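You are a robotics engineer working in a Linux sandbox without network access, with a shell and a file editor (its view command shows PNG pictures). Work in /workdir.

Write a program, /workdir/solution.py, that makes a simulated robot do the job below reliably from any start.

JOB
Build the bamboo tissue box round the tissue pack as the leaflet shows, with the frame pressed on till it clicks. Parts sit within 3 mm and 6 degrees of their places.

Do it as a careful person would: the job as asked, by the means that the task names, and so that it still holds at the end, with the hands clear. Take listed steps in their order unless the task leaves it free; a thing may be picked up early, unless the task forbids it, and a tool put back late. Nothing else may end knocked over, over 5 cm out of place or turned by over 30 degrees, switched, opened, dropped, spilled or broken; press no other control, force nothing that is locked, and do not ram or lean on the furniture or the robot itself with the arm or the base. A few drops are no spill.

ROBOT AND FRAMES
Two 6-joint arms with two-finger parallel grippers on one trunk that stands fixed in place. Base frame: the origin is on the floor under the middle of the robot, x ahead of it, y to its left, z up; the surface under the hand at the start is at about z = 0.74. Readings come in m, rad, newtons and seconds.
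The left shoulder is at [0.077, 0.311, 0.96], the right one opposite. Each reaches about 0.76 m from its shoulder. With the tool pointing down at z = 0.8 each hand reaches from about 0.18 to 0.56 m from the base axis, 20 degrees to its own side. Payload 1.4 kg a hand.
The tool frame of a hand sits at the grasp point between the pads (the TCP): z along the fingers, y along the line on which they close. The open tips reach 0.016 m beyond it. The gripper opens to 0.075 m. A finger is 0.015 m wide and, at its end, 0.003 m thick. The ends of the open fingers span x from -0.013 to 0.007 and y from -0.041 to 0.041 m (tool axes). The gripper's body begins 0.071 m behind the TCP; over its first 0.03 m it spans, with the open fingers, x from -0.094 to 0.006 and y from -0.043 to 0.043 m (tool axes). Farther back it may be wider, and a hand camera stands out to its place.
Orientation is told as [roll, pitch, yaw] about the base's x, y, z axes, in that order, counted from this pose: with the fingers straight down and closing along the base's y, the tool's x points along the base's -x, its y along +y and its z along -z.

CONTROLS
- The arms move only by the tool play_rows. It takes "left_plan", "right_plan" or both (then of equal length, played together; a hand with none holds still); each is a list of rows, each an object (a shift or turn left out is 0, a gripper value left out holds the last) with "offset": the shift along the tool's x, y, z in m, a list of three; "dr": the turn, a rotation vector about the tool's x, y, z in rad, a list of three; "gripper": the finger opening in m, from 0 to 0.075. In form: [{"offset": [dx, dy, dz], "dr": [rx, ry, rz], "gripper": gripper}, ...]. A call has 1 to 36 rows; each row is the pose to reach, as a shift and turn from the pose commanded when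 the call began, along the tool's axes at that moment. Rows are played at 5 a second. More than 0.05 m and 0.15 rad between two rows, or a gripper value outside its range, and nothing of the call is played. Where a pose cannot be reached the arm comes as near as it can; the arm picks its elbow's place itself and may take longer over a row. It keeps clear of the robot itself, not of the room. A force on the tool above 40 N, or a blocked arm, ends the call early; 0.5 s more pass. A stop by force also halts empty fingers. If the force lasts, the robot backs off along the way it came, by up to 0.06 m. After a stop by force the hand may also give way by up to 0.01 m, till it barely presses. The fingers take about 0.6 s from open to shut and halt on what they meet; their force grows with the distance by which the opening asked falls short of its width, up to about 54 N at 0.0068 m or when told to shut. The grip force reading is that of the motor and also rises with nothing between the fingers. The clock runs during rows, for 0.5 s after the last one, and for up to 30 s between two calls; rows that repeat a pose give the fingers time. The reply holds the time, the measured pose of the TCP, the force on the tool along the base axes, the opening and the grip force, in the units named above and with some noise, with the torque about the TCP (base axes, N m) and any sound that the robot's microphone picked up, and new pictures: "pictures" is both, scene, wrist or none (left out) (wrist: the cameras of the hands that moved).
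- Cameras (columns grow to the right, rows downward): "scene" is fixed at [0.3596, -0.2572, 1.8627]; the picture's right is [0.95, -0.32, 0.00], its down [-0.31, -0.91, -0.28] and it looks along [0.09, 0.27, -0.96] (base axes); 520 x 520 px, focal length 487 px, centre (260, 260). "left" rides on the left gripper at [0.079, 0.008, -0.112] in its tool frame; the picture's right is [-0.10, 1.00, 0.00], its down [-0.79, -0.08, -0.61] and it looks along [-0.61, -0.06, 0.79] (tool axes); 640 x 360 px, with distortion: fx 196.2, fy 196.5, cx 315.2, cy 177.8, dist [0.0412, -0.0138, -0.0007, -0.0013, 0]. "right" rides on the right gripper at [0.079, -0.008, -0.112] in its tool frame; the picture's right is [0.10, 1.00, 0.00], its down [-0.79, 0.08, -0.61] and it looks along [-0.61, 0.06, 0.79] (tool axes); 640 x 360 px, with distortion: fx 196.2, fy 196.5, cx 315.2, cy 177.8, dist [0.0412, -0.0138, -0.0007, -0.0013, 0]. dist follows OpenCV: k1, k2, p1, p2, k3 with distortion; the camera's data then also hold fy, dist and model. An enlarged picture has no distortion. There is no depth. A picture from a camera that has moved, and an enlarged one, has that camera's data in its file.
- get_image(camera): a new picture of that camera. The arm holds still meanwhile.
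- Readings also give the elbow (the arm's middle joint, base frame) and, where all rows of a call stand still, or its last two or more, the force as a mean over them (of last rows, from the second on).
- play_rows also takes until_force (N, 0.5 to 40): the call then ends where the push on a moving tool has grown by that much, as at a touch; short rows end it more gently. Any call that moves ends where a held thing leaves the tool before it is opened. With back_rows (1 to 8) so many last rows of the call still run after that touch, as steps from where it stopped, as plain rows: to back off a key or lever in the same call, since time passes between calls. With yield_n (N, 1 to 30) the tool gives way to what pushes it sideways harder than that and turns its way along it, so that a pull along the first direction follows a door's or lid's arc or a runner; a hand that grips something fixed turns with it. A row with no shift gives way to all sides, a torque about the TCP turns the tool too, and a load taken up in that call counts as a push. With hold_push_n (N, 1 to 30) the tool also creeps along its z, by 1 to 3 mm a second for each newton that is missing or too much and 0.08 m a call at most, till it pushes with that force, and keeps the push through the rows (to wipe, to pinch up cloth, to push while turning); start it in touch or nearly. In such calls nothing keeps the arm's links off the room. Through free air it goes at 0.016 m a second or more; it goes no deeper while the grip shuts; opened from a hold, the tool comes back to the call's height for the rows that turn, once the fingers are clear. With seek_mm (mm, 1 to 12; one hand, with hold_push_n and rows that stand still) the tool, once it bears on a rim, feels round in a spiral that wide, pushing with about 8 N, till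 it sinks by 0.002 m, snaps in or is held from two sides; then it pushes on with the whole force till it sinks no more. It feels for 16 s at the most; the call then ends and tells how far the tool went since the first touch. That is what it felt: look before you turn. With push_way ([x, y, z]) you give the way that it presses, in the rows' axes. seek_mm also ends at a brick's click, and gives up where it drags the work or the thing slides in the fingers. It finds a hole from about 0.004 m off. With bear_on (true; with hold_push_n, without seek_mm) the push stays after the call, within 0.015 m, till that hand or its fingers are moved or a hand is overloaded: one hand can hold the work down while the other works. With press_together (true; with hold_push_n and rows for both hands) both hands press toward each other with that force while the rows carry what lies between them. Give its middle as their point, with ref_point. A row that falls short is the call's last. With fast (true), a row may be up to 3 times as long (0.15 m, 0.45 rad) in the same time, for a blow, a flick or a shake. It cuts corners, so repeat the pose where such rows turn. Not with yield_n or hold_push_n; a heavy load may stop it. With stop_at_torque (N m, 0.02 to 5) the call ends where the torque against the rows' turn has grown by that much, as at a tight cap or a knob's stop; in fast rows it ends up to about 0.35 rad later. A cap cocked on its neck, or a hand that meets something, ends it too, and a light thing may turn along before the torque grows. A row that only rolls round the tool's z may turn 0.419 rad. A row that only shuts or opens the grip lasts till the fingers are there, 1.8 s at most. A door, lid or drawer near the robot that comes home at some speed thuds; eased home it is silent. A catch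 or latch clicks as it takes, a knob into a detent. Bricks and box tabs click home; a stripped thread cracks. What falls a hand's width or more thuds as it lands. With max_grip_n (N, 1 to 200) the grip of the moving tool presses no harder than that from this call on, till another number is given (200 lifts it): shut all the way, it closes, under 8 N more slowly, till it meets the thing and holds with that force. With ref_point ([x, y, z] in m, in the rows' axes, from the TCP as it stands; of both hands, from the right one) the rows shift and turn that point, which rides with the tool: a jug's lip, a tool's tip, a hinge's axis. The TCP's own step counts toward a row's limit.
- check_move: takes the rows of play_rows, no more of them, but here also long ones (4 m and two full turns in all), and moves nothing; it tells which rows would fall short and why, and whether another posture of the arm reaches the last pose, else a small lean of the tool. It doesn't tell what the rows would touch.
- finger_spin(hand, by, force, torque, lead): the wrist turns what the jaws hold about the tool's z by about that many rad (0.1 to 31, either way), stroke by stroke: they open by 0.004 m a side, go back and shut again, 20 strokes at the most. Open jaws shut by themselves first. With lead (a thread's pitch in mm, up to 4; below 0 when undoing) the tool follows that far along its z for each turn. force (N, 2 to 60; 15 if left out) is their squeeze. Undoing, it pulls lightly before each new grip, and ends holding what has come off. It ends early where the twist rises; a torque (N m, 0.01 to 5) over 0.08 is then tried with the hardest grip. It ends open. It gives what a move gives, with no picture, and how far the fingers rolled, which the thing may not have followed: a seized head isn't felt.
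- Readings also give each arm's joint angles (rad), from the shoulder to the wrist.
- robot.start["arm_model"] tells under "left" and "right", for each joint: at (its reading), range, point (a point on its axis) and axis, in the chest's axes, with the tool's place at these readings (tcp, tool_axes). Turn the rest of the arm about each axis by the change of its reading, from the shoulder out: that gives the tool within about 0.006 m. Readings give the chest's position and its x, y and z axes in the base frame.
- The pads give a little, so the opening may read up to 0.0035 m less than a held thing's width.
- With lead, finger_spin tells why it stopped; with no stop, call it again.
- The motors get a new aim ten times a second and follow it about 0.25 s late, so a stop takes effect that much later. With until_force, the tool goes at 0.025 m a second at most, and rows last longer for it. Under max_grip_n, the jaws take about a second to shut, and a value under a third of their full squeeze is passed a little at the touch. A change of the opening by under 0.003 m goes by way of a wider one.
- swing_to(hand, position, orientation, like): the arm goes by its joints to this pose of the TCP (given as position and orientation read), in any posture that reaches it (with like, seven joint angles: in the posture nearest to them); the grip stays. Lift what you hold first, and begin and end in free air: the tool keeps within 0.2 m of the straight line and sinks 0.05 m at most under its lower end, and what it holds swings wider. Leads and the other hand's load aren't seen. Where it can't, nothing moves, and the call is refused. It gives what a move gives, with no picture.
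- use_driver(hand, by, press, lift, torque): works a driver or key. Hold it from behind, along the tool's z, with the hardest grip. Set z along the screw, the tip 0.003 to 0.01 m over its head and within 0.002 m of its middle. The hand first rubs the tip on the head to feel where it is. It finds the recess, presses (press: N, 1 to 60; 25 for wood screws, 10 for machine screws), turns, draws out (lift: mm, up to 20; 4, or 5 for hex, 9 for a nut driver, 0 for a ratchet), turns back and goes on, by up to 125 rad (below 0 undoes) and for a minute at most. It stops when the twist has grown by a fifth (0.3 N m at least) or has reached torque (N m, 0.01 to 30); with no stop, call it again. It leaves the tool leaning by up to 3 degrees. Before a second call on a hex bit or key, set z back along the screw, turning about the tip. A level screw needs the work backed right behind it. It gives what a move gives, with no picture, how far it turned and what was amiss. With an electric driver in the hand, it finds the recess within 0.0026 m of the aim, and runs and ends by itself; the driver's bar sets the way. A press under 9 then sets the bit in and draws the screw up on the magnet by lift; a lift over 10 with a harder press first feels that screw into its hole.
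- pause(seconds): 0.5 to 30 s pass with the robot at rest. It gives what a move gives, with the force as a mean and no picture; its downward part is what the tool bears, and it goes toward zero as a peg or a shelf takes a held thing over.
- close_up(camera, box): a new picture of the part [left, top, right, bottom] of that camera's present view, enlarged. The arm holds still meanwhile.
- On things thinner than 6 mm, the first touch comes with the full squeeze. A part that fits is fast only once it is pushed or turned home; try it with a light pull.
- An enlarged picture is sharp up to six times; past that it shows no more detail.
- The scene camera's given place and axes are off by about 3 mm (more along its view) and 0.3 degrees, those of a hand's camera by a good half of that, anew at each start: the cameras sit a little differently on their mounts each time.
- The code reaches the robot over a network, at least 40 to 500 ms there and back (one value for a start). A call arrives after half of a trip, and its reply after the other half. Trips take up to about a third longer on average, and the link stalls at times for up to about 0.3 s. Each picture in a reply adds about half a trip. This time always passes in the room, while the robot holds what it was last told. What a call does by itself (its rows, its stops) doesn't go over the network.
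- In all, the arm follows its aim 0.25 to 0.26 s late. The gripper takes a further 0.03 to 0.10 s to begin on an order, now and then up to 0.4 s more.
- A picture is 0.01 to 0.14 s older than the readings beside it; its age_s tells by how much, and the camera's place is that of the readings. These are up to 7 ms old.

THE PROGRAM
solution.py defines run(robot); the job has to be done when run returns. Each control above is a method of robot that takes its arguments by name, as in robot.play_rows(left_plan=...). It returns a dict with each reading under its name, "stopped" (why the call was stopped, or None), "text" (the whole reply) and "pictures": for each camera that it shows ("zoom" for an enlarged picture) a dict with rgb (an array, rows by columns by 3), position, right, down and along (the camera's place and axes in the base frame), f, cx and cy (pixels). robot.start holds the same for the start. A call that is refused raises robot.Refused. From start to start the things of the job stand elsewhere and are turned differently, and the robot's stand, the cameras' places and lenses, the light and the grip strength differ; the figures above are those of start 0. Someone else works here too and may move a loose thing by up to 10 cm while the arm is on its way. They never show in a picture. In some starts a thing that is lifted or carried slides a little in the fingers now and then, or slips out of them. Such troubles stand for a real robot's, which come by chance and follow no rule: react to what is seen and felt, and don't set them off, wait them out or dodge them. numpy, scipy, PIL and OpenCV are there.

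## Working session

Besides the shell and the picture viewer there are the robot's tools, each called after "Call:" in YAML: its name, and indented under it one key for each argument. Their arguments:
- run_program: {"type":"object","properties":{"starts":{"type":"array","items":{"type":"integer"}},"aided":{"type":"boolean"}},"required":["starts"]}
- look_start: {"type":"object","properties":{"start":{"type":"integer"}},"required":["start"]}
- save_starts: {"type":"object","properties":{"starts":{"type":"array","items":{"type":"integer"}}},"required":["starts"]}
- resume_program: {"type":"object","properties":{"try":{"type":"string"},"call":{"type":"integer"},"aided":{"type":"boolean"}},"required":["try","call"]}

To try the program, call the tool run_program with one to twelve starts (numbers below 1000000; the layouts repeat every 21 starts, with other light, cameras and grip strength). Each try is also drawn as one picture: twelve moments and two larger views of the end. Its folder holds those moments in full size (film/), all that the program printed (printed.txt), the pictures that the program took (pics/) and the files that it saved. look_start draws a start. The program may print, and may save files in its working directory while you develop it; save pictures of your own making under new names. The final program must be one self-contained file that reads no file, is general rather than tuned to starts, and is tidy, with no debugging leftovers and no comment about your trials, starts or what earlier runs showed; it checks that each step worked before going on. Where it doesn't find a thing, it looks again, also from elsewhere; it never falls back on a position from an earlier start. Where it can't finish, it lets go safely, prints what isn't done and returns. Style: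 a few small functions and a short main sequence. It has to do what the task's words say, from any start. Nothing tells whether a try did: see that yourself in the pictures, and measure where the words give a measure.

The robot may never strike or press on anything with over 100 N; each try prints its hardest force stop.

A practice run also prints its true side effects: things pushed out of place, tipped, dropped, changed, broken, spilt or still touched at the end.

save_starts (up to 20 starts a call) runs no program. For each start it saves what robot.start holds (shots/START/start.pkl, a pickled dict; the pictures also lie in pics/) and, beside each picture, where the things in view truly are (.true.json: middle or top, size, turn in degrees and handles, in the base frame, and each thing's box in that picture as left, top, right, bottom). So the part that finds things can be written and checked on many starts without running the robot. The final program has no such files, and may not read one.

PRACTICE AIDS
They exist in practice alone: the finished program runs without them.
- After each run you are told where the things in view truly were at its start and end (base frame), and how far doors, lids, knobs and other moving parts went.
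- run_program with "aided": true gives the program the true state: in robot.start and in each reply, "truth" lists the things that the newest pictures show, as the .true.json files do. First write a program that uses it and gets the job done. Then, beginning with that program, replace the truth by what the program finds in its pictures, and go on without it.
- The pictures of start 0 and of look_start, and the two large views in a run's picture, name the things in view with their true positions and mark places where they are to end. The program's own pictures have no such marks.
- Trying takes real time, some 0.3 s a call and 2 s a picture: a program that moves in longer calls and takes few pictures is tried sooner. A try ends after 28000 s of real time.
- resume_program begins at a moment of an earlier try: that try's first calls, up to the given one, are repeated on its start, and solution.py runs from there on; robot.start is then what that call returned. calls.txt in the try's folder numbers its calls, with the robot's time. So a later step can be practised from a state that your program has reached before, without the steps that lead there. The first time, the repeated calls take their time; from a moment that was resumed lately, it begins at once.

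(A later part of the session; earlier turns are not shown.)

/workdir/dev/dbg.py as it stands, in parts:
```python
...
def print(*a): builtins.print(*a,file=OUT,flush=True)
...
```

Call:
run_program:
  starts: [109,112,117,120,135,137,140,145,146,147,149,152]

```text
start 109: the program ran to its end; ended at 925 s after 514 calls; force stops 0; side effects: none; picture: runs/031_start109/film.png
truly, at the start (base frame, m): floor board middle [0.432, 0.122, 0.751], turned -53.0 degrees; grooved post middle [0.524, 0.435, 0.794], turned -84.0 degrees; grooved post middle [0.53, 0.38, 0.794], turned 6.0 degrees; grooved post middle [0.536, 0.325, 0.794], turned 6.0 degrees; grooved post middle [0.542, 0.271, 0.794], turned 96.0 degrees; short panel middle [0.558, -0.085, 0.783], turned -115.0 degrees; short panel middle [0.596, -0.103, 0.783], turned -115.0 degrees; long panel middle [0.634, -0.121, 0.783], turned -115.0 degrees; long panel middle [0.672, -0.138, 0.783], turned -115.0 degrees; tissue pack middle [0.394, 0.316, 0.765], turned -4.0 degrees; press plate middle [0.709, 0.483, 0.745], turned 139.0 degrees; slotted lid middle [0.631, 0.074, 0.747], turned -107.0 degrees; box frame middle [0.504, -0.316, 0.746], turned -98.0 degrees; post stand middle [0.533, 0.353, 0.749], turned -84.0 degrees
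truly, at the end (base frame, m): floor board middle [0.295, -0.002, 0.751], turned 45.0 degrees; grooved post middle [0.284, -0.083, 0.792], turned -135.0 degrees; grooved post middle [0.375, 0.008, 0.792], turned -44.0 degrees; short panel middle [0.25, -0.048, 0.793], turned -45.0 degrees; short panel middle [0.34, 0.042, 0.793], turned -45.0 degrees; long panel middle [0.329, -0.037, 0.793], turned -135.0 degrees; long panel middle [0.259, 0.032, 0.793], turned -135.0 degrees; tissue pack middle [0.295, -0.003, 0.781], turned 45.0 degrees; press plate middle [0.295, -0.003, 0.811], turned -135.0 degrees; slotted lid middle [0.295, -0.003, 0.844], turned -135.0 degrees; box frame middle [0.295, -0.002, 0.837], turned -135.0 degrees

start 112: the program ran to its end; ended at 929 s after 513 calls; force stops 0; side effects: none; picture: runs/031_start112/film.png
truly, at the start (base frame, m): floor board middle [0.396, 0.004, 0.751], turned -155.0 degrees; grooved post middle [0.444, 0.332, 0.794], turned -75.0 degrees; grooved post middle [0.458, 0.279, 0.794], turned 15.0 degrees; grooved post middle [0.473, 0.226, 0.794], turned 15.0 degrees; grooved post middle [0.487, 0.173, 0.794], turned 105.0 degrees; short panel middle [0.457, -0.237, 0.783], turned -70.0 degrees; short panel middle [0.496, -0.222, 0.783], turned -70.0 degrees; long panel middle [0.536, -0.208, 0.783], turned -70.0 degrees; long panel middle [0.575, -0.193, 0.783], turned -70.0 degrees; tissue pack middle [0.604, -0.031, 0.765], turned 96.0 degrees; press plate middle [0.72, 0.333, 0.745], turned -80.0 degrees; slotted lid middle [0.755, 0.088, 0.747], turned -57.0 degrees; box frame middle [0.753, -0.174, 0.746], turned 88.0 degrees; post stand middle [0.466, 0.252, 0.749],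 turned -75.0 degrees; panel rack middle [0.516, -0.215, 0.75], turned -70.0 degrees
truly, at the end (base frame, m): floor board middle [0.3, 0.002, 0.751], turned -135.0 degrees; grooved post middle [0.289, -0.078, 0.792], turned -135.0 degrees; grooved post middle [0.31, 0.082, 0.792], turned 45.0 degrees; grooved post middle [0.38, 0.014, 0.792], turned -45.0 degrees; grooved post middle [0.22, -0.009, 0.792], turned 135.0 degrees; short panel middle [0.255, -0.044, 0.793], turned 135.0 degrees; short panel middle [0.344, 0.048, 0.793], turned 135.0 degrees; long panel middle [0.334, -0.032, 0.793], turned -135.0 degrees; long panel middle [0.265, 0.036, 0.793], turned -135.0 degrees; tissue pack middle [0.3, 0.003, 0.781], turned 45.0 degrees; press plate middle [0.299, 0.002, 0.811], turned 45.0 degrees; slotted lid middle [0.3, 0.003, 0.844], turned -135.0 degrees; box frame middle [0.3, 0.002, 0.837], turned -135.0 degrees

start 117: the program ran to its end; ended at 799 s after 459 calls; force stops 0; side effects: none; picture: runs/031_start117/film.png
truly, at the start (base frame, m): floor board middle [0.322, -0.024, 0.751], turned 163.0 degrees; grooved post middle [0.49, 0.313, 0.794], turned -75.0 degrees; grooved post middle [0.504, 0.26, 0.794], turned 15.0 degrees; grooved post middle [0.518, 0.206, 0.794], turned 15.0 degrees; grooved post middle [0.532, 0.153, 0.794], turned 105.0 degrees; short panel middle [0.488, -0.199, 0.783], turned -88.0 degrees; short panel middle [0.53, -0.197, 0.783], turned -88.0 degrees; long panel middle [0.572, -0.195, 0.783], turned -88.0 degrees; long panel middle [0.614, -0.194, 0.783], turned -88.0 degrees; tissue pack middle [0.665, 0.329, 0.765], turned 145.0 degrees; press plate middle [0.503, 0.452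, 0.745], turned 81.0 degrees; slotted lid middle [0.621, 0.013, 0.747], turned -101.0 degrees; box frame middle [0.614, -0.364, 0.746], turned -84.0 degrees; post stand middle [0.511, 0.233, 0.749], turned -75.0 degrees; panel rack middle [0.551, -0.196, 0.75], turned -88.0 degrees
truly, at the end (base frame, m): floor board middle [0.299, 0.004, 0.751], turned -135.0 degrees; grooved post middle [0.288, -0.076, 0.792], turned -135.0 degrees; short panel middle [0.254, -0.042, 0.793], turned 135.0 degrees; short panel middle [0.344, 0.049, 0.793], turned 135.0 degrees; long panel middle [0.333, -0.032, 0.793], turned 45.0 degrees; long panel middle [0.265, 0.039, 0.793], turned 45.0 degrees; tissue pack middle [0.298, 0.003, 0.781], turned 44.0 degrees; press plate middle [0.299, 0.003, 0.811], turned 45.0 degrees; slotted lid middle [0.299, 0.003, 0.844], turned -135.0 degrees; box frame middle [0.299, 0.004, 0.837], turned -136.0 degrees

start 120: the program ran to its end; ended at 1050 s after 574 calls; force stops 0; side effects: none; picture: runs/031_start120/film.png
truly, at the start (base frame, m): floor board middle [0.478, -0.103, 0.751], turned -151.0 degrees; grooved post middle [0.52, 0.195, 0.794], turned -78.0 degrees; grooved post middle [0.532, 0.141, 0.794], turned 12.0 degrees; grooved post middle [0.544, 0.087, 0.794], turned 12.0 degrees; grooved post middle [0.556, 0.034, 0.794], turned 102.0 degrees; short panel middle [0.394, -0.307, 0.783], turned -79.0 degrees; short panel middle [0.436, -0.298, 0.783], turned -79.0 degrees; long panel middle [0.477, -0.29, 0.783], turned -79.0 degrees; long panel middle [0.518, -0.282, 0.783], turned -79.0 degrees; tissue pack middle [0.678, -0.037, 0.765], turned 49.0 degrees; press plate middle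 [0.278, 0.019, 0.745], turned -54.0 degrees; slotted lid middle [0.752, 0.171, 0.747], turned -106.0 degrees; box frame middle [0.43, -0.457, 0.746], turned 177.0 degrees; panel rack middle [0.456, -0.294, 0.75], turned -79.0 degrees; post stand middle [0.538, 0.114, 0.749], turned -78.0 degrees
truly, at the end (base frame, m): floor board middle [0.301, 0.002, 0.751], turned -135.0 degrees; grooved post middle [0.29, -0.077, 0.792], turned -134.0 degrees; grooved post middle [0.381, 0.013, 0.792], turned -46.0 degrees; grooved post middle [0.311, 0.082, 0.792], turned 46.0 degrees; grooved post middle [0.221, -0.008, 0.792], turned 136.0 degrees; short panel middle [0.256, -0.043, 0.793], turned 135.0 degrees; short panel middle [0.346, 0.048, 0.793], turned 135.0 degrees; long panel middle [0.335, -0.032, 0.793], turned 45.0 degrees; long panel middle [0.267, 0.037, 0.793], turned 45.0 degrees; tissue pack middle [0.3, 0.002, 0.781], turned 45.0 degrees; press plate middle [0.299, 0.003, 0.811], turned 45.0 degrees; slotted lid middle [0.301, 0.003, 0.844], turned -135.0 degrees; box frame middle [0.301, 0.002, 0.837], turned -135.0 degrees

start 135: the program ran to its end; ended at 907 s after 489 calls; force stops 0; side effects: none; picture: runs/031_start135/film.png
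truly, at the start (base frame, m): floor board middle [0.519, 0.055, 0.751], turned -9.0 degrees; grooved post middle [0.39, 0.372, 0.794], turned -108.0 degrees; grooved post middle [0.373, 0.32, 0.794], turned -18.0 degrees; grooved post middle [0.356, 0.268, 0.794], turned -18.0 degrees; grooved post middle [0.339, 0.216, 0.794], turned 72.0 degrees; short panel middle [0.469, -0.148, 0.783], turned -93.0 degrees; short panel middle [0.511, -0.15, 0.783], turned -93.0 degrees; long panel middle [0.553, -0.152, 0.783], turned -93.0 degrees; long panel middle [0.595, -0.154, 0.783], turned -93.0 degrees; tissue pack middle [0.703, 0.236, 0.765], turned -89.0 degrees; press plate middle [0.669, 0.443, 0.745], turned 174.0 degrees; slotted lid middle [0.566, 0.249, 0.747], turned 65.0 degrees; box frame middle [0.486, -0.352, 0.746], turned -141.0 degrees; post stand middle [0.364, 0.294, 0.749], turned -108.0 degrees; panel rack middle [0.532, -0.151, 0.75], turned -93.0 degrees
truly, at the end (base frame, m): floor board middle [0.296, 0.004, 0.751], turned 45.0 degrees; grooved post middle [0.217, -0.006, 0.792], turned 135.0 degrees; grooved post middle [0.307, 0.084, 0.792], turned 46.0 degrees; grooved post middle [0.376, 0.015, 0.792], turned -45.0 degrees; grooved post middle [0.286, -0.076, 0.792], turned -136.0 degrees; short panel middle [0.251, -0.041, 0.793], turned 135.0 degrees; short panel middle [0.342, 0.05, 0.793], turned 135.0 degrees; long panel middle [0.332, -0.031, 0.793], turned 45.0 degrees; long panel middle [0.262, 0.039, 0.793], turned -135.0 degrees; tissue pack middle [0.295, 0.003, 0.781], turned 45.0 degrees; press plate middle [0.296, 0.004, 0.811], turned 45.0 degrees; slotted lid middle [0.296, 0.004, 0.844], turned 45.0 degrees; box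 frame middle [0.296, 0.004, 0.837], turned -135.0 degrees

start 137: the program ran to its end; ended at 852 s after 488 calls; force stops 0; side effects: none; picture: runs/031_start137/film.png
truly, at the start (base frame, m): floor board middle [0.372, 0.042, 0.751], turned 107.0 degrees; grooved post middle [0.398, 0.44, 0.794], turned -95.0 degrees; grooved post middle [0.393, 0.385, 0.794], turned -5.0 degrees; grooved post middle [0.388, 0.33, 0.794], turned -5.0 degrees; grooved post middle [0.383, 0.275, 0.794], turned 85.0 degrees; short panel middle [0.501, -0.084, 0.783], turned -85.0 degrees; short panel middle [0.543, -0.08, 0.783], turned -85.0 degrees; long panel middle [0.585, -0.076, 0.783], turned -85.0 degrees; long panel middle [0.626, -0.072, 0.783], turned -85.0 degrees; tissue pack middle [0.527, 0.404, 0.765], turned -11.0 degrees; press plate middle [0.686, 0.436, 0.745], turned 125.0 degrees; slotted lid middle [0.557, 0.188, 0.747], turned -13.0 degrees; box frame middle [0.607, -0.268, 0.746], turned -162.0 degrees; post stand middle [0.391, 0.358, 0.749], turned -95.0 degrees; panel rack middle [0.564, -0.078, 0.75], turned -85.0 degrees
truly, at the end (base frame, m): floor board middle [0.309, 0.002, 0.751], turned -135.0 degrees; grooved post middle [0.229, -0.009, 0.792], turned 136.0 degrees; grooved post middle [0.319, 0.082, 0.792], turned 46.0 degrees; grooved post middle [0.389, 0.014, 0.792], turned -45.0 degrees; grooved post middle [0.299, -0.078, 0.792], turned -135.0 degrees; short panel middle [0.265, -0.043, 0.793], turned -45.0 degrees; short panel middle [0.354, 0.048, 0.793], turned 136.0 degrees; long panel middle [0.345, -0.032, 0.793], turned -134.0 degrees; long panel middle [0.274, 0.037, 0.793], turned 46.0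 degrees; tissue pack middle [0.309, 0.004, 0.781], turned 45.0 degrees; press plate middle [0.308, 0.004, 0.811], turned -135.0 degrees; slotted lid middle [0.308, 0.002, 0.844], turned 45.0 degrees; box frame middle [0.309, 0.002, 0.837], turned -134.0 degrees

start 140: the program ran to its end; ended at 904 s after 556 calls; force stops 0; side effects: none; picture: runs/031_start140/film.png
truly, at the start (base frame, m): floor board middle [0.385, -0.03, 0.751], turned 101.0 degrees; grooved post middle [0.465, 0.427, 0.794], turned -90.0 degrees; grooved post middle [0.465, 0.372, 0.794], turned 0.0 degrees; grooved post middle [0.465, 0.317, 0.794], turned 0.0 degrees; grooved post middle [0.465, 0.262, 0.794], turned 90.0 degrees; short panel middle [0.537, -0.106, 0.783], turned -60.0 degrees; short panel middle [0.574, -0.085, 0.783], turned -60.0 degrees; long panel middle [0.61, -0.064, 0.783], turned -60.0 degrees; long panel middle [0.647, -0.043, 0.783], turned -60.0 degrees; tissue pack middle [0.422, 0.159, 0.765], turned 140.0 degrees; press plate middle [0.546, 0.309, 0.745], turned 88.0 degrees; slotted lid middle [0.649, 0.379, 0.747], turned -88.0 degrees; box frame middle [0.549, -0.305, 0.746], turned 20.0 degrees; panel rack middle [0.592, -0.074, 0.75], turned -60.0 degrees; post stand middle [0.465, 0.345, 0.749], turned -90.0 degrees
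truly, at the end (base frame, m): floor board middle [0.301, -0.004, 0.751], turned -135.0 degrees; grooved post middle [0.29, -0.084, 0.792], turned -135.0 degrees; grooved post middle [0.381, 0.006, 0.792], turned -45.0 degrees; short panel middle [0.256, -0.049, 0.793], turned 134.0 degrees; short panel middle [0.346, 0.04, 0.793], turned 134.0 degrees; long panel middle [0.335, -0.039, 0.793], turned -136.0 degrees; long panel middle [0.267, 0.031, 0.793], turned -136.0 degrees; tissue pack middle [0.301, -0.005, 0.781], turned -135.0 degrees; press plate middle [0.3, -0.005, 0.811], turned -135.0 degrees; slotted lid middle [0.301, -0.006, 0.844], turned 44.0 degrees; box frame middle [0.301, -0.004, 0.837], turned 44.0 degrees

start 145: the program ran to its end; ended at 745 s after 440 calls; force stops 0; side effects: none; picture: runs/031_start145/film.png
truly, at the start (base frame, m): floor board middle [0.613, 0.123, 0.751], turned 107.0 degrees; grooved post middle [0.472, 0.428, 0.794], turned -87.0 degrees; grooved post middle [0.475, 0.373, 0.794], turned 3.0 degrees; grooved post middle [0.478, 0.318, 0.794], turned 3.0 degrees; grooved post middle [0.482, 0.263, 0.794], turned 93.0 degrees; short panel middle [0.47, -0.078, 0.783], turned -93.0 degrees; short panel middle [0.512, -0.08, 0.783], turned -93.0 degrees; long panel middle [0.554, -0.083, 0.783], turned -93.0 degrees; long panel middle [0.596, -0.085, 0.783], turned -93.0 degrees; tissue pack middle [0.455, 0.154, 0.765], turned -134.0 degrees; press plate middle [0.342, 0.485, 0.745], turned -37.0 degrees; slotted lid middle [0.631, 0.405, 0.747], turned 112.0 degrees; box frame middle [0.44, -0.299, 0.746], turned 38.0 degrees; post stand middle [0.477, 0.345, 0.749], turned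 -87.0 degrees; panel rack middle [0.533, -0.082, 0.75], turned -93.0 degrees
truly, at the end (base frame, m): floor board middle [0.298, -0.002, 0.751], turned 45.0 degrees; grooved post middle [0.309, 0.078, 0.792], turned 45.0 degrees; grooved post middle [0.287, -0.082, 0.792], turned -135.0 degrees; grooved post middle [0.378, 0.008, 0.792], turned -45.0 degrees; grooved post middle [0.218, -0.013, 0.792], turned 135.0 degrees; short panel middle [0.343, 0.043, 0.793], turned -45.0 degrees; short panel middle [0.252, -0.048, 0.793], turned -45.0 degrees; long panel middle [0.333, -0.036, 0.793], turned -135.0 degrees; long panel middle [0.263, 0.033, 0.793], turned -135.0 degrees; tissue pack middle [0.298, -0.002, 0.781], turned 45.0 degrees; press plate middle [0.298, -0.002, 0.811], turned -135.0 degrees; slotted lid middle [0.298, -0.001, 0.844], turned 45.0 degrees; box frame middle [0.298, -0.002, 0.837], turned 45.0 degrees

start 146: the program ran to its end; ended at 771 s after 467 calls; force stops 0; side effects: none; picture: runs/031_start146/film.png
truly, at the start (base frame, m): floor board middle [0.555, 0.115, 0.751], turned 175.0 degrees; grooved post middle [0.414, 0.321, 0.794], turned -97.0 degrees; grooved post middle [0.407, 0.266, 0.794], turned -7.0 degrees; grooved post middle [0.4, 0.212, 0.794], turned -7.0 degrees; grooved post middle [0.393, 0.157, 0.794], turned 83.0 degrees; short panel middle [0.464, -0.118, 0.783], turned -95.0 degrees; short panel middle [0.506, -0.122, 0.783], turned -95.0 degrees; long panel middle [0.548, -0.125, 0.783], turned -95.0 degrees; long panel middle [0.59, -0.129, 0.783], turned -95.0 degrees; tissue pack middle [0.694, -0.008, 0.765], turned -1.0 degrees; press plate middle [0.591, 0.352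, 0.745], turned -179.0 degrees; slotted lid middle [0.761, 0.178, 0.747], turned -89.0 degrees; box frame middle [0.477, -0.349, 0.746], turned 21.0 degrees; panel rack middle [0.527, -0.124, 0.75], turned -95.0 degrees; post stand middle [0.403, 0.239, 0.749], turned -97.0 degrees
truly, at the end (base frame, m): floor board middle [0.301, 0.004, 0.751], turned -134.0 degrees; grooved post middle [0.221, -0.007, 0.792], turned 136.0 degrees; grooved post middle [0.311, 0.084, 0.792], turned 45.0 degrees; grooved post middle [0.381, 0.016, 0.792], turned -44.0 degrees; grooved post middle [0.291, -0.076, 0.792], turned -134.0 degrees; short panel middle [0.255, -0.041, 0.793], turned 136.0 degrees; short panel middle [0.346, 0.051, 0.793], turned 136.0 degrees; long panel middle [0.336, -0.029, 0.793], turned -134.0 degrees; long panel middle [0.266, 0.039, 0.793], turned -134.0 degrees; tissue pack middle [0.3, 0.004, 0.781], turned 46.0 degrees; press plate middle [0.301, 0.003, 0.811], turned -134.0 degrees; slotted lid middle [0.302, 0.004, 0.844], turned 46.0 degrees; box frame middle [0.301, 0.004, 0.837], turned 46.0 degrees

start 147: the program ran to its end; ended at 790 s after 463 calls; force stops 0; side effects: none; picture: runs/031_start147/film.png
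truly, at the start (base frame, m): floor board middle [0.537, 0.045, 0.751], turned 155.0 degrees; grooved post middle [0.408, 0.348, 0.794], turned -77.0 degrees; grooved post middle [0.421, 0.294, 0.794], turned 13.0 degrees; grooved post middle [0.434, 0.241, 0.794], turned 13.0 degrees; grooved post middle [0.446, 0.187, 0.794], turned 103.0 degrees; short panel middle [0.464, -0.153, 0.783], turned -115.0 degrees; short panel middle [0.503, -0.17, 0.783], turned -115.0 degrees; long panel middle [0.541, -0.188, 0.783], turned -115.0 degrees; long panel middle [0.579, -0.205, 0.783], turned -115.0 degrees; tissue pack middle [0.717, 0.124, 0.765], turned 113.0 degrees; press plate middle [0.554, 0.342, 0.745], turned -4.0 degrees; slotted lid middle [0.758, -0.108, 0.747], turned 142.0 degrees; box frame middle [0.564, -0.369, 0.746], turned 174.0 degrees; post stand middle [0.427, 0.268, 0.749], turned -77.0 degrees; panel rack middle [0.522, -0.179, 0.75], turned -115.0 degrees
truly, at the end (base frame, m): floor board middle [0.301, -0.001, 0.751], turned -134.0 degrees; grooved post middle [0.291, -0.08, 0.792], turned -136.0 degrees; grooved post middle [0.381, 0.011, 0.792], turned -44.0 degrees; grooved post middle [0.311, 0.08, 0.792], turned 46.0 degrees; grooved post middle [0.221, -0.011, 0.792], turned 136.0 degrees; short panel middle [0.256, -0.045, 0.793], turned 135.0 degrees; short panel middle [0.346, 0.046, 0.793], turned 135.0 degrees; long panel middle [0.337, -0.035, 0.793], turned -134.0 degrees; long panel middle [0.267, 0.034, 0.793], turned -135.0 degrees; tissue pack middle [0.301, -0.001, 0.781], turned 45.0 degrees; press plate middle [0.301, -0.001, 0.811], turned 45.0 degrees; slotted lid middle [0.302, 0.0, 0.844], turned -135.0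 degrees; box frame middle [0.301, -0.001, 0.837], turned -135.0 degrees

start 149: the program ran to its end; ended at 852 s after 492 calls; force stops 0; side effects: none; picture: runs/031_start149/film.png
truly, at the start (base frame, m): floor board middle [0.474, -0.057, 0.751], turned 163.0 degrees; grooved post middle [0.599, 0.261, 0.794], turned -126.0 degrees; grooved post middle [0.567, 0.217, 0.794], turned -36.0 degrees; grooved post middle [0.534, 0.172, 0.794], turned -36.0 degrees; grooved post middle [0.502, 0.127, 0.794], turned 54.0 degrees; short panel middle [0.401, -0.255, 0.783], turned -76.0 degrees; short panel middle [0.441, -0.245, 0.783], turned -76.0 degrees; long panel middle [0.482, -0.235, 0.783], turned -76.0 degrees; long panel middle [0.523, -0.225, 0.783], turned -76.0 degrees; tissue pack middle [0.678, -0.143, 0.765], turned 47.0 degrees; press plate middle [0.711, 0.251, 0.745], turned 101.0 degrees; slotted lid middle [0.759, 0.066, 0.747], turned -88.0 degrees; box frame middle [0.575, -0.442, 0.746], turned -40.0 degrees; panel rack middle [0.462, -0.24, 0.75], turned -76.0 degrees; post stand middle [0.55, 0.194, 0.749], turned -126.0 degrees
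truly, at the end (base frame, m): floor board middle [0.301, 0.009, 0.751], turned -135.0 degrees; grooved post middle [0.221, -0.002, 0.792], turned 135.0 degrees; grooved post middle [0.312, 0.089, 0.792], turned 45.0 degrees; grooved post middle [0.38, 0.02, 0.792], turned -45.0 degrees; grooved post middle [0.29, -0.071, 0.792], turned -136.0 degrees; short panel middle [0.256, -0.036, 0.793], turned 135.0 degrees; short panel middle [0.346, 0.054, 0.793], turned 135.0 degrees; long panel middle [0.336, -0.026, 0.793], turned 45.0 degrees; long panel middle [0.267, 0.044, 0.793], turned 45.0 degrees; tissue pack middle [0.302, 0.009, 0.781], turned 45.0 degrees; press plate middle [0.301, 0.009, 0.811], turned -135.0 degrees; slotted lid middle [0.3, 0.009, 0.844], turned 45.0 degrees; box frame middle [0.301, 0.009, 0.837], turned 45.0 degrees

start 152: the program ran to its end; ended at 900 s after 551 calls; force stops 0; side effects: none; picture: runs/031_start152/film.png
truly, at the start (base frame, m): floor board middle [0.478, 0.134, 0.751], turned -118.0 degrees; grooved post middle [0.356, 0.436, 0.794], turned -65.0 degrees; grooved post middle [0.379, 0.386, 0.794], turned 25.0 degrees; grooved post middle [0.402, 0.336, 0.794], turned 25.0 degrees; grooved post middle [0.426, 0.287, 0.794], turned 115.0 degrees; short panel middle [0.515, -0.116, 0.783], turned -81.0 degrees; short panel middle [0.556, -0.109, 0.783], turned -81.0 degrees; long panel middle [0.598, -0.103, 0.783], turned -81.0 degrees; long panel middle [0.639, -0.096, 0.783], turned -81.0 degrees; tissue pack middle [0.634, 0.313, 0.765], turned -115.0 degrees; press plate middle [0.527, 0.406, 0.745], turned -102.0 degrees; slotted lid middle [0.664, 0.164, 0.747], turned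 84.0 degrees; box frame middle [0.546, -0.289, 0.746], turned 7.0 degrees; post stand middle [0.391, 0.361, 0.749], turned -65.0 degrees; panel rack middle [0.577, -0.106, 0.75], turned -81.0 degrees
truly, at the end (base frame, m): floor board middle [0.304, -0.013, 0.751], turned -135.0 degrees; grooved post middle [0.294, -0.093, 0.792], turned -136.0 degrees; grooved post middle [0.314, 0.067, 0.792], turned 45.0 degrees; grooved post middle [0.384, -0.002, 0.792], turned -45.0 degrees; grooved post middle [0.224, -0.024, 0.792], turned 135.0 degrees; short panel middle [0.259, -0.058, 0.793], turned 135.0 degrees; short panel middle [0.349, 0.032, 0.793], turned 135.0 degrees; long panel middle [0.339, -0.048, 0.793], turned 45.0 degrees; long panel middle [0.269, 0.021, 0.793], turned 45.0 degrees; tissue pack middle [0.305, -0.013, 0.781], turned -135.0 degrees; press plate middle [0.303, -0.013, 0.811], turned -135.0 degrees; slotted lid middle [0.304, -0.012, 0.844], turned 45.0 degrees; box frame middle [0.304, -0.013, 0.837], turned 45.0 degrees
```

```bash
cd /workdir; cp -r src dev/src_bak10; for d in runs/031_*; do echo "$d snap=$(grep -c 'heard.*snap' $d/out.txt) press=$(grep -c ^PRESS $d/out.txt) $(grep -h 'TROUBLE\|Stopped\|no click\|Not tid\|Trace\|thud' $d/out.txt | cut -c1-70 | tr '\n' ';') $(grep -h '^TOW' $d/out.txt | cut -c15- | tr -d ' \n')"; done; python3 dev/tries.py 'runs/031*' 3; cat runs/031_start152/printed.txt | head
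```

```text
runs/031_start109 snap=1 press=0 TROUBLE the frame is not where it was; [-72.4-19.4][-45.0.][107.14.2]
runs/031_start112 snap=1 press=0  [-29.7.8][26.3-3.3]
runs/031_start117 snap=1 press=0  [-15.0.][-58.15.5][64.2-12.2]
runs/031_start120 snap=1 press=0 TROUBLE the post faces another way;TROUBLE the post faces another way; 
runs/031_start135 snap=1 press=0 TROUBLE the way is out of reach; [-43.511.6][38.6-11.6]
runs/031_start137 snap=1 press=1 TROUBLE the short slipped out; [-58.15.5][-52.-30.][97.9.3]
runs/031_start140 snap=1 press=0     #62 t121.0 play_ r n21  [0.2965, 0.0106, 0.7858] F [0.1, -0.7, 0.7;TROUBLE the board slipped out;TROUBLE the fingers met something above the rack;TROUBLE the fingers met something above the rack; [-58.-15.5][-58.-15.5][-86.9-23.3][-86.9-23.3][133.42.1]
runs/031_start145 snap=1 press=0  [-72.4-19.4][67.617.5]
runs/031_start146 snap=1 press=0  [-13.-7.5]
runs/031_start147 snap=1 press=0  
runs/031_start149 snap=1 press=0  
runs/031_start152 snap=1 press=0 TROUBLE the lid is not where it was; [-45.0.][-43.5-11.6][-58.-15.5][132.927.]
('frame', 'board') [(1, 12)] drift sd [0.7 0.3 0.1]
('lid', 'board') [(1, 12)] drift sd [0.7 0.5 0.1]
('long', 'board') [(1, 23), (2, 1)] drift sd [0.8 0.5 0.1]
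('pack', 'board') [(1, 9), (2, 3)] drift sd [0.6 0.6 0.1]
('plate', 'board') [(1, 9), (2, 2), (4, 1)] drift sd [0.7 0.4 0.1]
('post', 'board') [(1, 40), (2, 4), (4, 1), (5, 1), (6, 1), (8, 1)] drift sd [0.7 0.6 0.1]
('post', 'stand') [(1, 1)] drift sd [0. 0. 0.]
('short', 'board') [(1, 23), (2, 1)] drift sd [0.7 0.6 0.1]
('031_start120', 'post', 'board', True)
    o[0. 0.] b[0.9 1.1] a[0.8 0.5] 4 | o[-0.8 -0.6] b[-1.1 -1.3] a[-0.1  0.4] 4 | o[-0.2 -0.1] b[-1.   0.9] a[0.1 0.6] 4 | o[ 0.3 -0.4] b[-0.   1.2] a[0.1 1.6] 4 | o[ 0.4 -1.3] b[ 1.3 -1.3] a[-0.2 -1.4] 1
('031_start120', 'post', 'board', True)
    o[0. 0.] b[ 0.3 -1.9] a[-1.8 -1.6] 6 | o[-0.2  1.2] b[0.3 0.7] a[-0.9  0.4] 5 | o[-0.6  0.9] b[0.2 0.3] a[-0.3 -0.6] 6 | o[-1.   0.4] b[-0.2 -1.6] a[-0.8 -0.9] 5 | o[-1.2  1.1] b[-0.9 -1.2] a[-2. -1.] 5 | o[-1.6  1.7] b[-0.5  0.7] a[-1.8  1.1] 5 | o[0.7 1.2] b[ 1.1 -1.1] a[-0.4 -0.9] 5 | o[-2.1  1.4] b[-2.4 -0.8] a[-2.4  0.2] 0
('031_start140', 'post', 'board', True)
    o[0. 0.] b[-0.5  0.4] a[ 0.8 -0.9] 5 | o[ 0.8 -0.4] b[ 0.5 -0.3] a[ 1.4 -0.8] 5 | o[-0.  -0.9] b[ 0.3 -1.5] a[ 0.6 -1.5] 5 | o[0.4 0.9] b[0.6 1. ] a[1.  0.4] 5 | o[-1.1 -0.3] b[ 0.4 -0.1] a[ 0.3 -0.5] 5 | o[-1.8 -0.5] b[-1.4 -1.1] a[-1.5 -0.2] 1
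('031_start152', 'post', 'board', True)
    o[0. 0.] b[ 0.5 -1.4] a[ 1.2 -2. ] 6 | o[-0.2  1. ] b[-0.5  0.1] a[-0.2 -0.2] 6 | o[0.4 1.5] b[0.9 1.2] a[1.2 0.5] 6 | o[-0.  1.] b[-1.1  0.9] a[-1.7  1.4] 2
```

View /workdir/runs/031_start140/film.png

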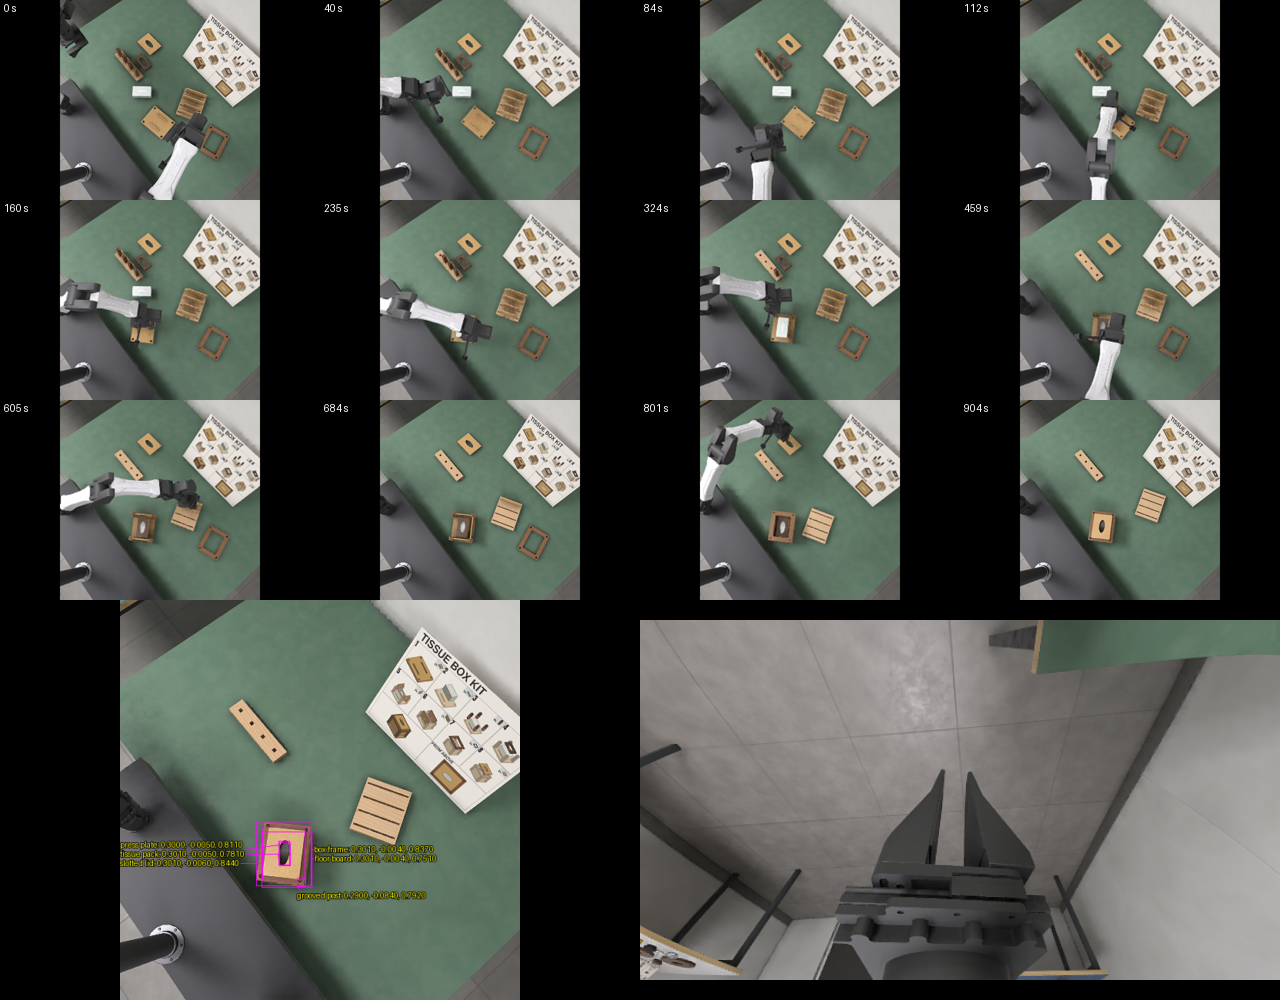

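```bash
cd /workdir && for s in 109 135 152 137; do echo "--- $s"; grep -B9 -A7 TROUBLE runs/031_start$s/out.txt | grep -v "^still" | cut -c1-220; done
```

```text
--- 109
===== frame
PLAN frame ('right', 0.0, array([ 0. , 49.5, 17.1]), 0.0) None
    #406 t720.7 play_ r n2  [0.259, 0.0244, 0.8962] F [-0.1, 0.4, -1.0] gap 0.0159 0.2 
    #407 t726.4 play_ r n25  [0.455, -0.3087, 0.8933] F [-2.0, 0.2, -0.4] gap 0.0359 0.0 
  look090 r tool [ 0.2  0.1  1.4  0.1 -0.   0.1] | frame 0.98/266 [ 0.1 -0.3 -0.  -0.  -0.   0.1]
    #410 t730.8 play_ r n9  [0.4541, -0.3084, 0.7883] F [-0.7, 0.1, 0.3] gap 0.0359 0.1 
   wide frame 0.08 0.2 25.6 [-7.5 38.3  0.6 -0.1 -0.2  0.2]
SHIFTED frame
  look091 r tool [ 0.6 -0.2  0.6 -0.2 -0.  -0. ] | frame 0.20/251 [-36.2  12.5   0.   -0.    0.   -0.2]
TROUBLE the frame is not where it was
    #413 t739.4 play_ r n30  [0.0124, -0.5743, 0.9771] F [-0.9, -1.8, 0.8] gap 0.0359 0.0 
search frame [0.96] [0.97]
--- 135
    #74 t160.8 play_ l n4  [0.297, 0.009, 0.8946] F [-0.4, 0.6, -1.2] gap 0.0752 0.0 
    #75 t168.2 play_ l n33  [0.6942, 0.2998, 0.8822] F [2.5, 1.0, 0.3] gap 0.0 38.0 
    #76 t169.1 swing l n0  [0.6954, 0.3002, 0.8844] F [-4.6, -0.2, -1.4] gap 0.0 37.9 
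  look016 l tool [ 0.   1.1 -1.   0.3  0.3  0. ] | pack 0.96/74 [-0.2 -0.4  0.  -0.   0.   0.2]
    #79 t172.7 play_ l n6  [0.705, 0.2994, 0.8248] F [-4.0, 0.0, -0.8] gap 0.0 37.2 
   wide pack 0.15 0.67 35.8 [-18.4 -42.6  14.6   1.8   0.1   1.5]
SHIFTED pack
  look017 l tool [-0.5  1.  -1.3  0.2 -0.1  0. ] | pack 0.67/79 [ 19.  -43.2   0.   -0.    0.   -2.3]
    #82 t177.4 play_ l n11  [0.7075, 0.2554, 0.8201] F [0.1, -0.2, -0.2] gap 0.0 37.3 
TROUBLE the way is out of reach
    #83 t185.3 play_ l n36  [0.0191, 0.5781, 0.9752] F [0.1, 2.0, 0.9] gap 0.0 37.5 
    #84 t186.4 play_ l n2  [0.0192, 0.578, 0.9751] F [0.4, 1.3, 1.2] gap 0.0 37.4 
--- 152
PLAN lid ('left', 0.0, array([ 0. , 30. , 23.1]), 0.0) None
    #490 t787.0 play_ l n4  [0.4994, 0.2109, 0.8928] F [0.0, -0.1, -1.0] gap 0.0497 0.0 
    #491 t792.4 play_ l n24  [0.4464, 0.2074, 0.8964] F [-1.4, 0.6, -0.4] gap 0.0477 0.1 
    #492 t793.3 swing l n0  [0.4467, 0.2081, 0.898] F [2.9, 0.2, -0.3] gap 0.0477 0.1 
  look103 l tool [ 0.  -0.8  0.5 -0.1  0.3 -0.1] | lid 0.91/159 [-0.1  0.6 -0.  -0.   0.   0.2]
    #495 t797.5 play_ l n9  [0.446, 0.209, 0.7925] F [2.0, 0.1, -0.2] gap 0.0477 0.1 
   wide lid 0.02 0.19 8.4 [36.3 15.  -0.3  0.1 -0.   0.1]
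SHIFTED lid
  look104 l tool [ 0.6 -0.4 -0.3  0.1  0.1 -0. ] | lid 0.19/119 [-38.4  -5.3   0.    0.   -0.   -0.2]
TROUBLE the lid is not where it was
    #498 t805.8 play_ l n30  [0.013, 0.5608, 0.9769] F [-0.7, 1.0, 0.6] gap 0.0477 0.1 
search lid [0.97] [0.91]
SURVEY missing [] []
--- 137
    #260 t453.2 play_ r n4  [0.5014, -0.0838, 0.8481] F [-1.2, 0.1, 0.3] gap 0.016 0.0 
    #261 t455.1 play_ r n6 {'until_force': 12} [0.5017, -0.0836, 0.8241] F [0.5, 0.0, 0.9] gap 0.016 0.1 
   at [ 0.5  0.4 -0.2  0.   0.3 -0.2] short 0
    #262 t456.1 play_ r n1 {'max_grip_n': 200} [0.5017, -0.0841, 0.8234] F [1.8, 1.1, 2.0] gap 0.0029 55.9 
    #263 t457.7 play_ r n5  [0.5006, -0.085, 0.8429] F [0.5, 0.6, -1.6] gap 0.0029 55.5 
   wide short 0.79 0.85 2.8 [-0.7  0.1  1.8 -0.2  1.9 -0.2]
  look057 r tool [-0.1  0.4 -0.8 -0.   0.1  0. ] | short 0.79/36 [ 0.  -0.5  0.1 -0.4 -0.2  0.4]
    #266 t461.9 play_ r n21  [0.4505, -0.0598, 0.9578] F [-4.2, -2.8, -1.7] gap 0.0 40.6 ['stopped in row 9 (right hand): the held thing left the tool; the commanded pose is now the measured one']
    #267 t463.2 play_ r n1  [0.4507, -0.0594, 0.9582] F [0.0, -0.1, -0.2] gap 0.0162 0.1 
TROUBLE the short slipped out
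    #268 t470.7 play_ r n34  [0.0088, -0.5798, 0.9691] F [-0.2, 0.1, -0.2] gap 0.0162 0.1 
    #269 t471.5 swing r n0  [0.0104, -0.5799, 0.9698] F [0.1, -0.2, -0.7] gap 0.0162 0.0 
```

```bash
cd /workdir && grep -B12 "TROUBLE the fingers met" runs/031_start140/out.txt | cut -c1-200; grep -B5 -A14 "TROUBLE the post faces" runs/031_start120/out.txt | grep -v "^still\|^    #" | cut -c1-200; sed -n '/^def find_grooves/,/^def [a-z]*[^s](/p' src/d_bench.py | head -40
```

```text
    #320 t498.1 play_ r n1  [0.5297, -0.107, 0.7853] F [-5.0, -3.3, 1.1] gap 0.0162 0.2 
    #321 t499.2 play_ r n3 {'until_force': 12} [0.5293, -0.1069, 0.7789] F [-4.8, -1.6, 7.6] gap 0.0162 0.0 
   at [ 0.4 -1.   5.2 -0.6 -0.3  0.1] rack -0.001
    #322 t500.4 play_ r n3  [0.5282, -0.1077, 0.7828] F [2.7, 2.3, 0.1] gap 0.0162 0.1 
    #323 t501.2 play_ r n1  [0.5251, -0.1093, 0.7818] F [3.4, 1.7, -1.0] gap 0.0162 0.0 
    #324 t502.4 play_ r n3 {'until_force': 12} [0.5256, -0.1098, 0.7788] F [-2.5, 0.4, 9.1] gap 0.016 0.1 
   at [-0.7 -2.3  5.2 -0.7  0.1  0. ] rack 0.002
    #325 t503.6 play_ r n3  [0.5275, -0.1091, 0.7837] F [-5.3, -0.6, 0.8] gap 0.0163 0.0 
    #326 t504.6 play_ r n2  [0.5319, -0.1058, 0.7846] F [-3.4, -1.1, 0.3] gap 0.0163 0.0 
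    #327 t505.7 play_ r n3 {'until_force': 12} [0.5315, -0.1062, 0.7794] F [3.2, 1.6, 8.2] gap 0.0163 0.2 
   at [ 1.7 -0.8  5.6 -0.5 -0.2  0. ] rack -0.002
    #328 t506.9 play_ r n3  [0.5305, -0.1066, 0.785] F [5.8, 3.4, -2.4] gap 0.0163 0.1 
TROUBLE the fingers met something above the rack
--
    #415 t666.7 play_ r n1  [0.4765, -0.1246, 0.7851] F [-2.1, -0.5, 0.2] gap 0.016 0.1 
    #416 t667.8 play_ r n3 {'until_force': 12} [0.4764, -0.1251, 0.7782] F [-3.3, -1.5, 7.9] gap 0.0161 0.2 
   at [ 0.4 -0.6  5.3 -0.4  0.3 -0.3] rack -0.001
    #417 t669.0 play_ r n3  [0.477, -0.125, 0.7836] F [-0.2, -0.3, -0.9] gap 0.016 0.1 
    #418 t669.8 play_ r n1  [0.475, -0.1262, 0.7839] F [3.0, 2.6, -1.4] gap 0.016 0.0 
    #419 t671.0 play_ r n3 {'until_force': 12} [0.4747, -0.1266, 0.7783] F [0.1, 0.4, 10.0] gap 0.0159 0.1 
   at [ 1.3 -0.6  5.4 -0.4  0.3  0.1] rack 0.002
    #420 t672.2 play_ r n3  [0.4744, -0.1269, 0.7842] F [0.1, 0.5, -2.1] gap 0.016 0.1 
    #421 t673.2 play_ r n2  [0.4783, -0.1244, 0.7853] F [-4.6, -3.0, 1.2] gap 0.016 0.1 
    #422 t674.3 play_ r n3 {'until_force': 12} [0.478, -0.1251, 0.7781] F [-1.2, -1.2, 10.0] gap 0.0159 0.0 
   at [ 1.1 -1.1  5.1 -0.5  0.2  0.1] rack -0.002
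    #423 t675.5 play_ r n3  [0.478, -0.1245, 0.7847] F [3.1, 2.0, -0.8] gap 0.016 0.0 
TROUBLE the fingers met something above the rack
  look042 l tool [0.8 1.9 2.4 0.1 0.4 0.1] | stand 0.99/148 [-0.3 -1.5  0.   0.  -0.  -0.2]
  look043 l tool [-0.1  0.1  0.1 -0.   0.   0. ] | post 0.86/100 [ 0.1 -0.1 -0.   0.1 -0.2  1.6]
grooves [0.86 0.82 0.79 0.86]
TROUBLE the post faces another way
SURVEY missing [] []
===== post
PLAN post ('left', 0.16, array([ 0.  ,  0.78, 64.9 ]), 0.4) None
  look044 l tool [-0.1 -1.4 -0.2  0.   0.  -0.2] | stand 0.99/150 [0.2 0.4 0.  0.  0.  0. ]
  look045 l tool [-0.2  0.  -0.2 -0.1  0.   0. ] | post 0.94/82 [ 0.1  0.   0.  -0.1 -0.1 -0.7]
grooves [0.94 0.96 0.94 0.91]
TROUBLE the post faces another way
SURVEY missing [] []
===== post
PLAN post ('left', 0.16, array([ 0.78, -0.  , 64.9 ]), 0.4) None
  look046 l tool [ 0.4  0.1  0.4  0.1 -0.1  0. ] | stand 0.98/150 [-0.2 -0.1  0.  -0.   0.  -0.1]
  look047 l tool [-0.4 -0.3 -0.1 -0.  -0.  -0. ] | post 0.91/82 [ 0.2  0.1  0.   0.1 -0.   0.4]
def find_grooves(view, post, others):
    """The best fit of all the ways in which a post can face."""
    ends = [post.pose] if upright(post.pose) else [post.pose, post.pose @ pose(Z * 0.075, rot(X * math.pi))]
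    fits = [fit_alone(view, post, turned(at, quarter), others) for at in ends for quarter in range(4)]
    print("grooves", np.round([s[0] for s in fits], 2))  # DEBUG
    return max(fits, key=lambda fit: fit[0])


# ---------------------------------------------------------------- parts that have fallen


def landed(kind, at, way, others):
```

```bash
cd /workdir && python3 - <<'E'
import glob,re,numpy as np,collections
m=[]
for f in sorted(glob.glob('runs/02[6]*/out.txt')+glob.glob('runs/03*/out.txt')):
    prev=''
    for l in open(f):
        if l.startswith('  look'): prev=l.split()[0]
        if l.startswith('grooves'):
            v=np.array(l[9:-2].split(),float)
            if len(v)==4: m.append((round(v[0]-v[1:].max(),2),f.split('/')[1],prev))
m.sort(); print(len(m),m[:12],np.percentile([x[0] for x in m],[5,25,50,75]))
c=collections.Counter()
for f in sorted(glob.glob('runs/0[23]*/out.txt')):
    seq=[]
    for l in open(f):
        if l.startswith('   at') and 'rack' in l:
            v=np.array(l[l.index('[')+1:l.index(']')].split(),float); seq.append(f"{l.split()[-1]}:{v[0]:.1f},{v[1]:.1f},{v[2]:.0f}")
            if v[2]<3.2:
                c[len(seq)]+=1
                if len(seq)>1: print(f.split('/')[1],' '.join(seq))
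                seq=[]
print(c)
E
sed -n '/^def fit_alone/,/^def find_grooves/p' src/d_bench.py
```

```text
284 [(np.float64(-0.26), '031_start146', ''), (np.float64(-0.25), '026_start105', ''), (np.float64(-0.25), '031_start140', ''), (np.float64(-0.24), '026_start102', ''), (np.float64(-0.24), '026_start106', ''), (np.float64(-0.24), '030_start112', ''), (np.float64(-0.24), '030_start130', ''), (np.float64(-0.24), '031_start109', ''), (np.float64(-0.24), '031_start112', ''), (np.float64(-0.23), '026_start109', ''), (np.float64(-0.23), '026_start111', ''), (np.float64(-0.23), '030_start115', '')] [-0.2285 -0.06    0.04    0.06  ]
023_start37 0:-1.3,0.6,5 0.001:-0.5,-0.3,5 -0.001:-1.3,0.1,1
023_start37 0:-0.6,-0.2,6 0.001:-0.6,-0.6,6 -0.001:-1.6,-1.0,6 0.002:-1.0,-1.5,6 -0.002:-1.6,-0.3,-1
024_start26 0:-1.4,1.0,5 0.001:-1.2,0.2,1
024_start54 0:0.2,-1.0,5 0.001:0.8,-1.2,0
024_start54 0:1.9,-1.5,6 0.001:0.8,-1.0,-1
026_start108 0:-1.1,0.1,5 0.001:0.0,0.7,0
026_start110 0:-1.5,0.9,5 0.001:-0.6,1.4,1
030_start114 0:-0.6,1.4,5 0.001:-0.4,1.0,6 -0.001:-1.5,0.7,2
030_start116 0:-0.9,-0.7,5 0.001:-0.5,0.2,5 -0.001:-1.7,-0.3,0
031_start109 0:-0.7,0.4,5 0.001:-0.3,0.7,5 -0.001:-0.7,0.8,1
031_start109 0:-0.5,-0.4,6 0.001:-0.7,-0.5,6 -0.001:-1.0,-0.3,-3
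031_start140 0:-0.7,-1.1,5 0.001:0.3,-0.4,6 -0.001:0.4,-1.0,5 0.002:-0.7,-2.3,5 -0.002:1.7,-0.8,6 0:-0.5,-0.1,-2
031_start140 0:-0.3,-1.5,5 0.001:0.2,-1.1,6 -0.001:0.4,-0.6,5 0.002:1.3,-0.6,5 -0.002:1.1,-1.1,5 0:0.4,0.2,1
031_start152 0:-2.2,0.1,5 0.001:-1.9,-0.8,5 -0.001:-2.7,-0.1,5 0.002:-2.5,0.2,1
031_start152 0:1.0,-0.8,5 0.001:1.1,0.2,1
031_start152 0:2.3,1.7,6 0.001:2.0,2.7,6 -0.001:0.5,0.8,-0
Counter({1: 32, 3: 6, 2: 6, 6: 2, 5: 1, 4: 1})
def fit_alone(view, body, at, others):
    """Fits a part to a picture from this pose; gives the share of its edges found, and its pose."""
    guess = Body(body.kind, at)
    fit = Fit(view, [guess] + others, [Freedom([guess], at, slack(body))])
    return fit.support(guess), fit.pose_of(guess)


def find_grooves(view, post, others):
```

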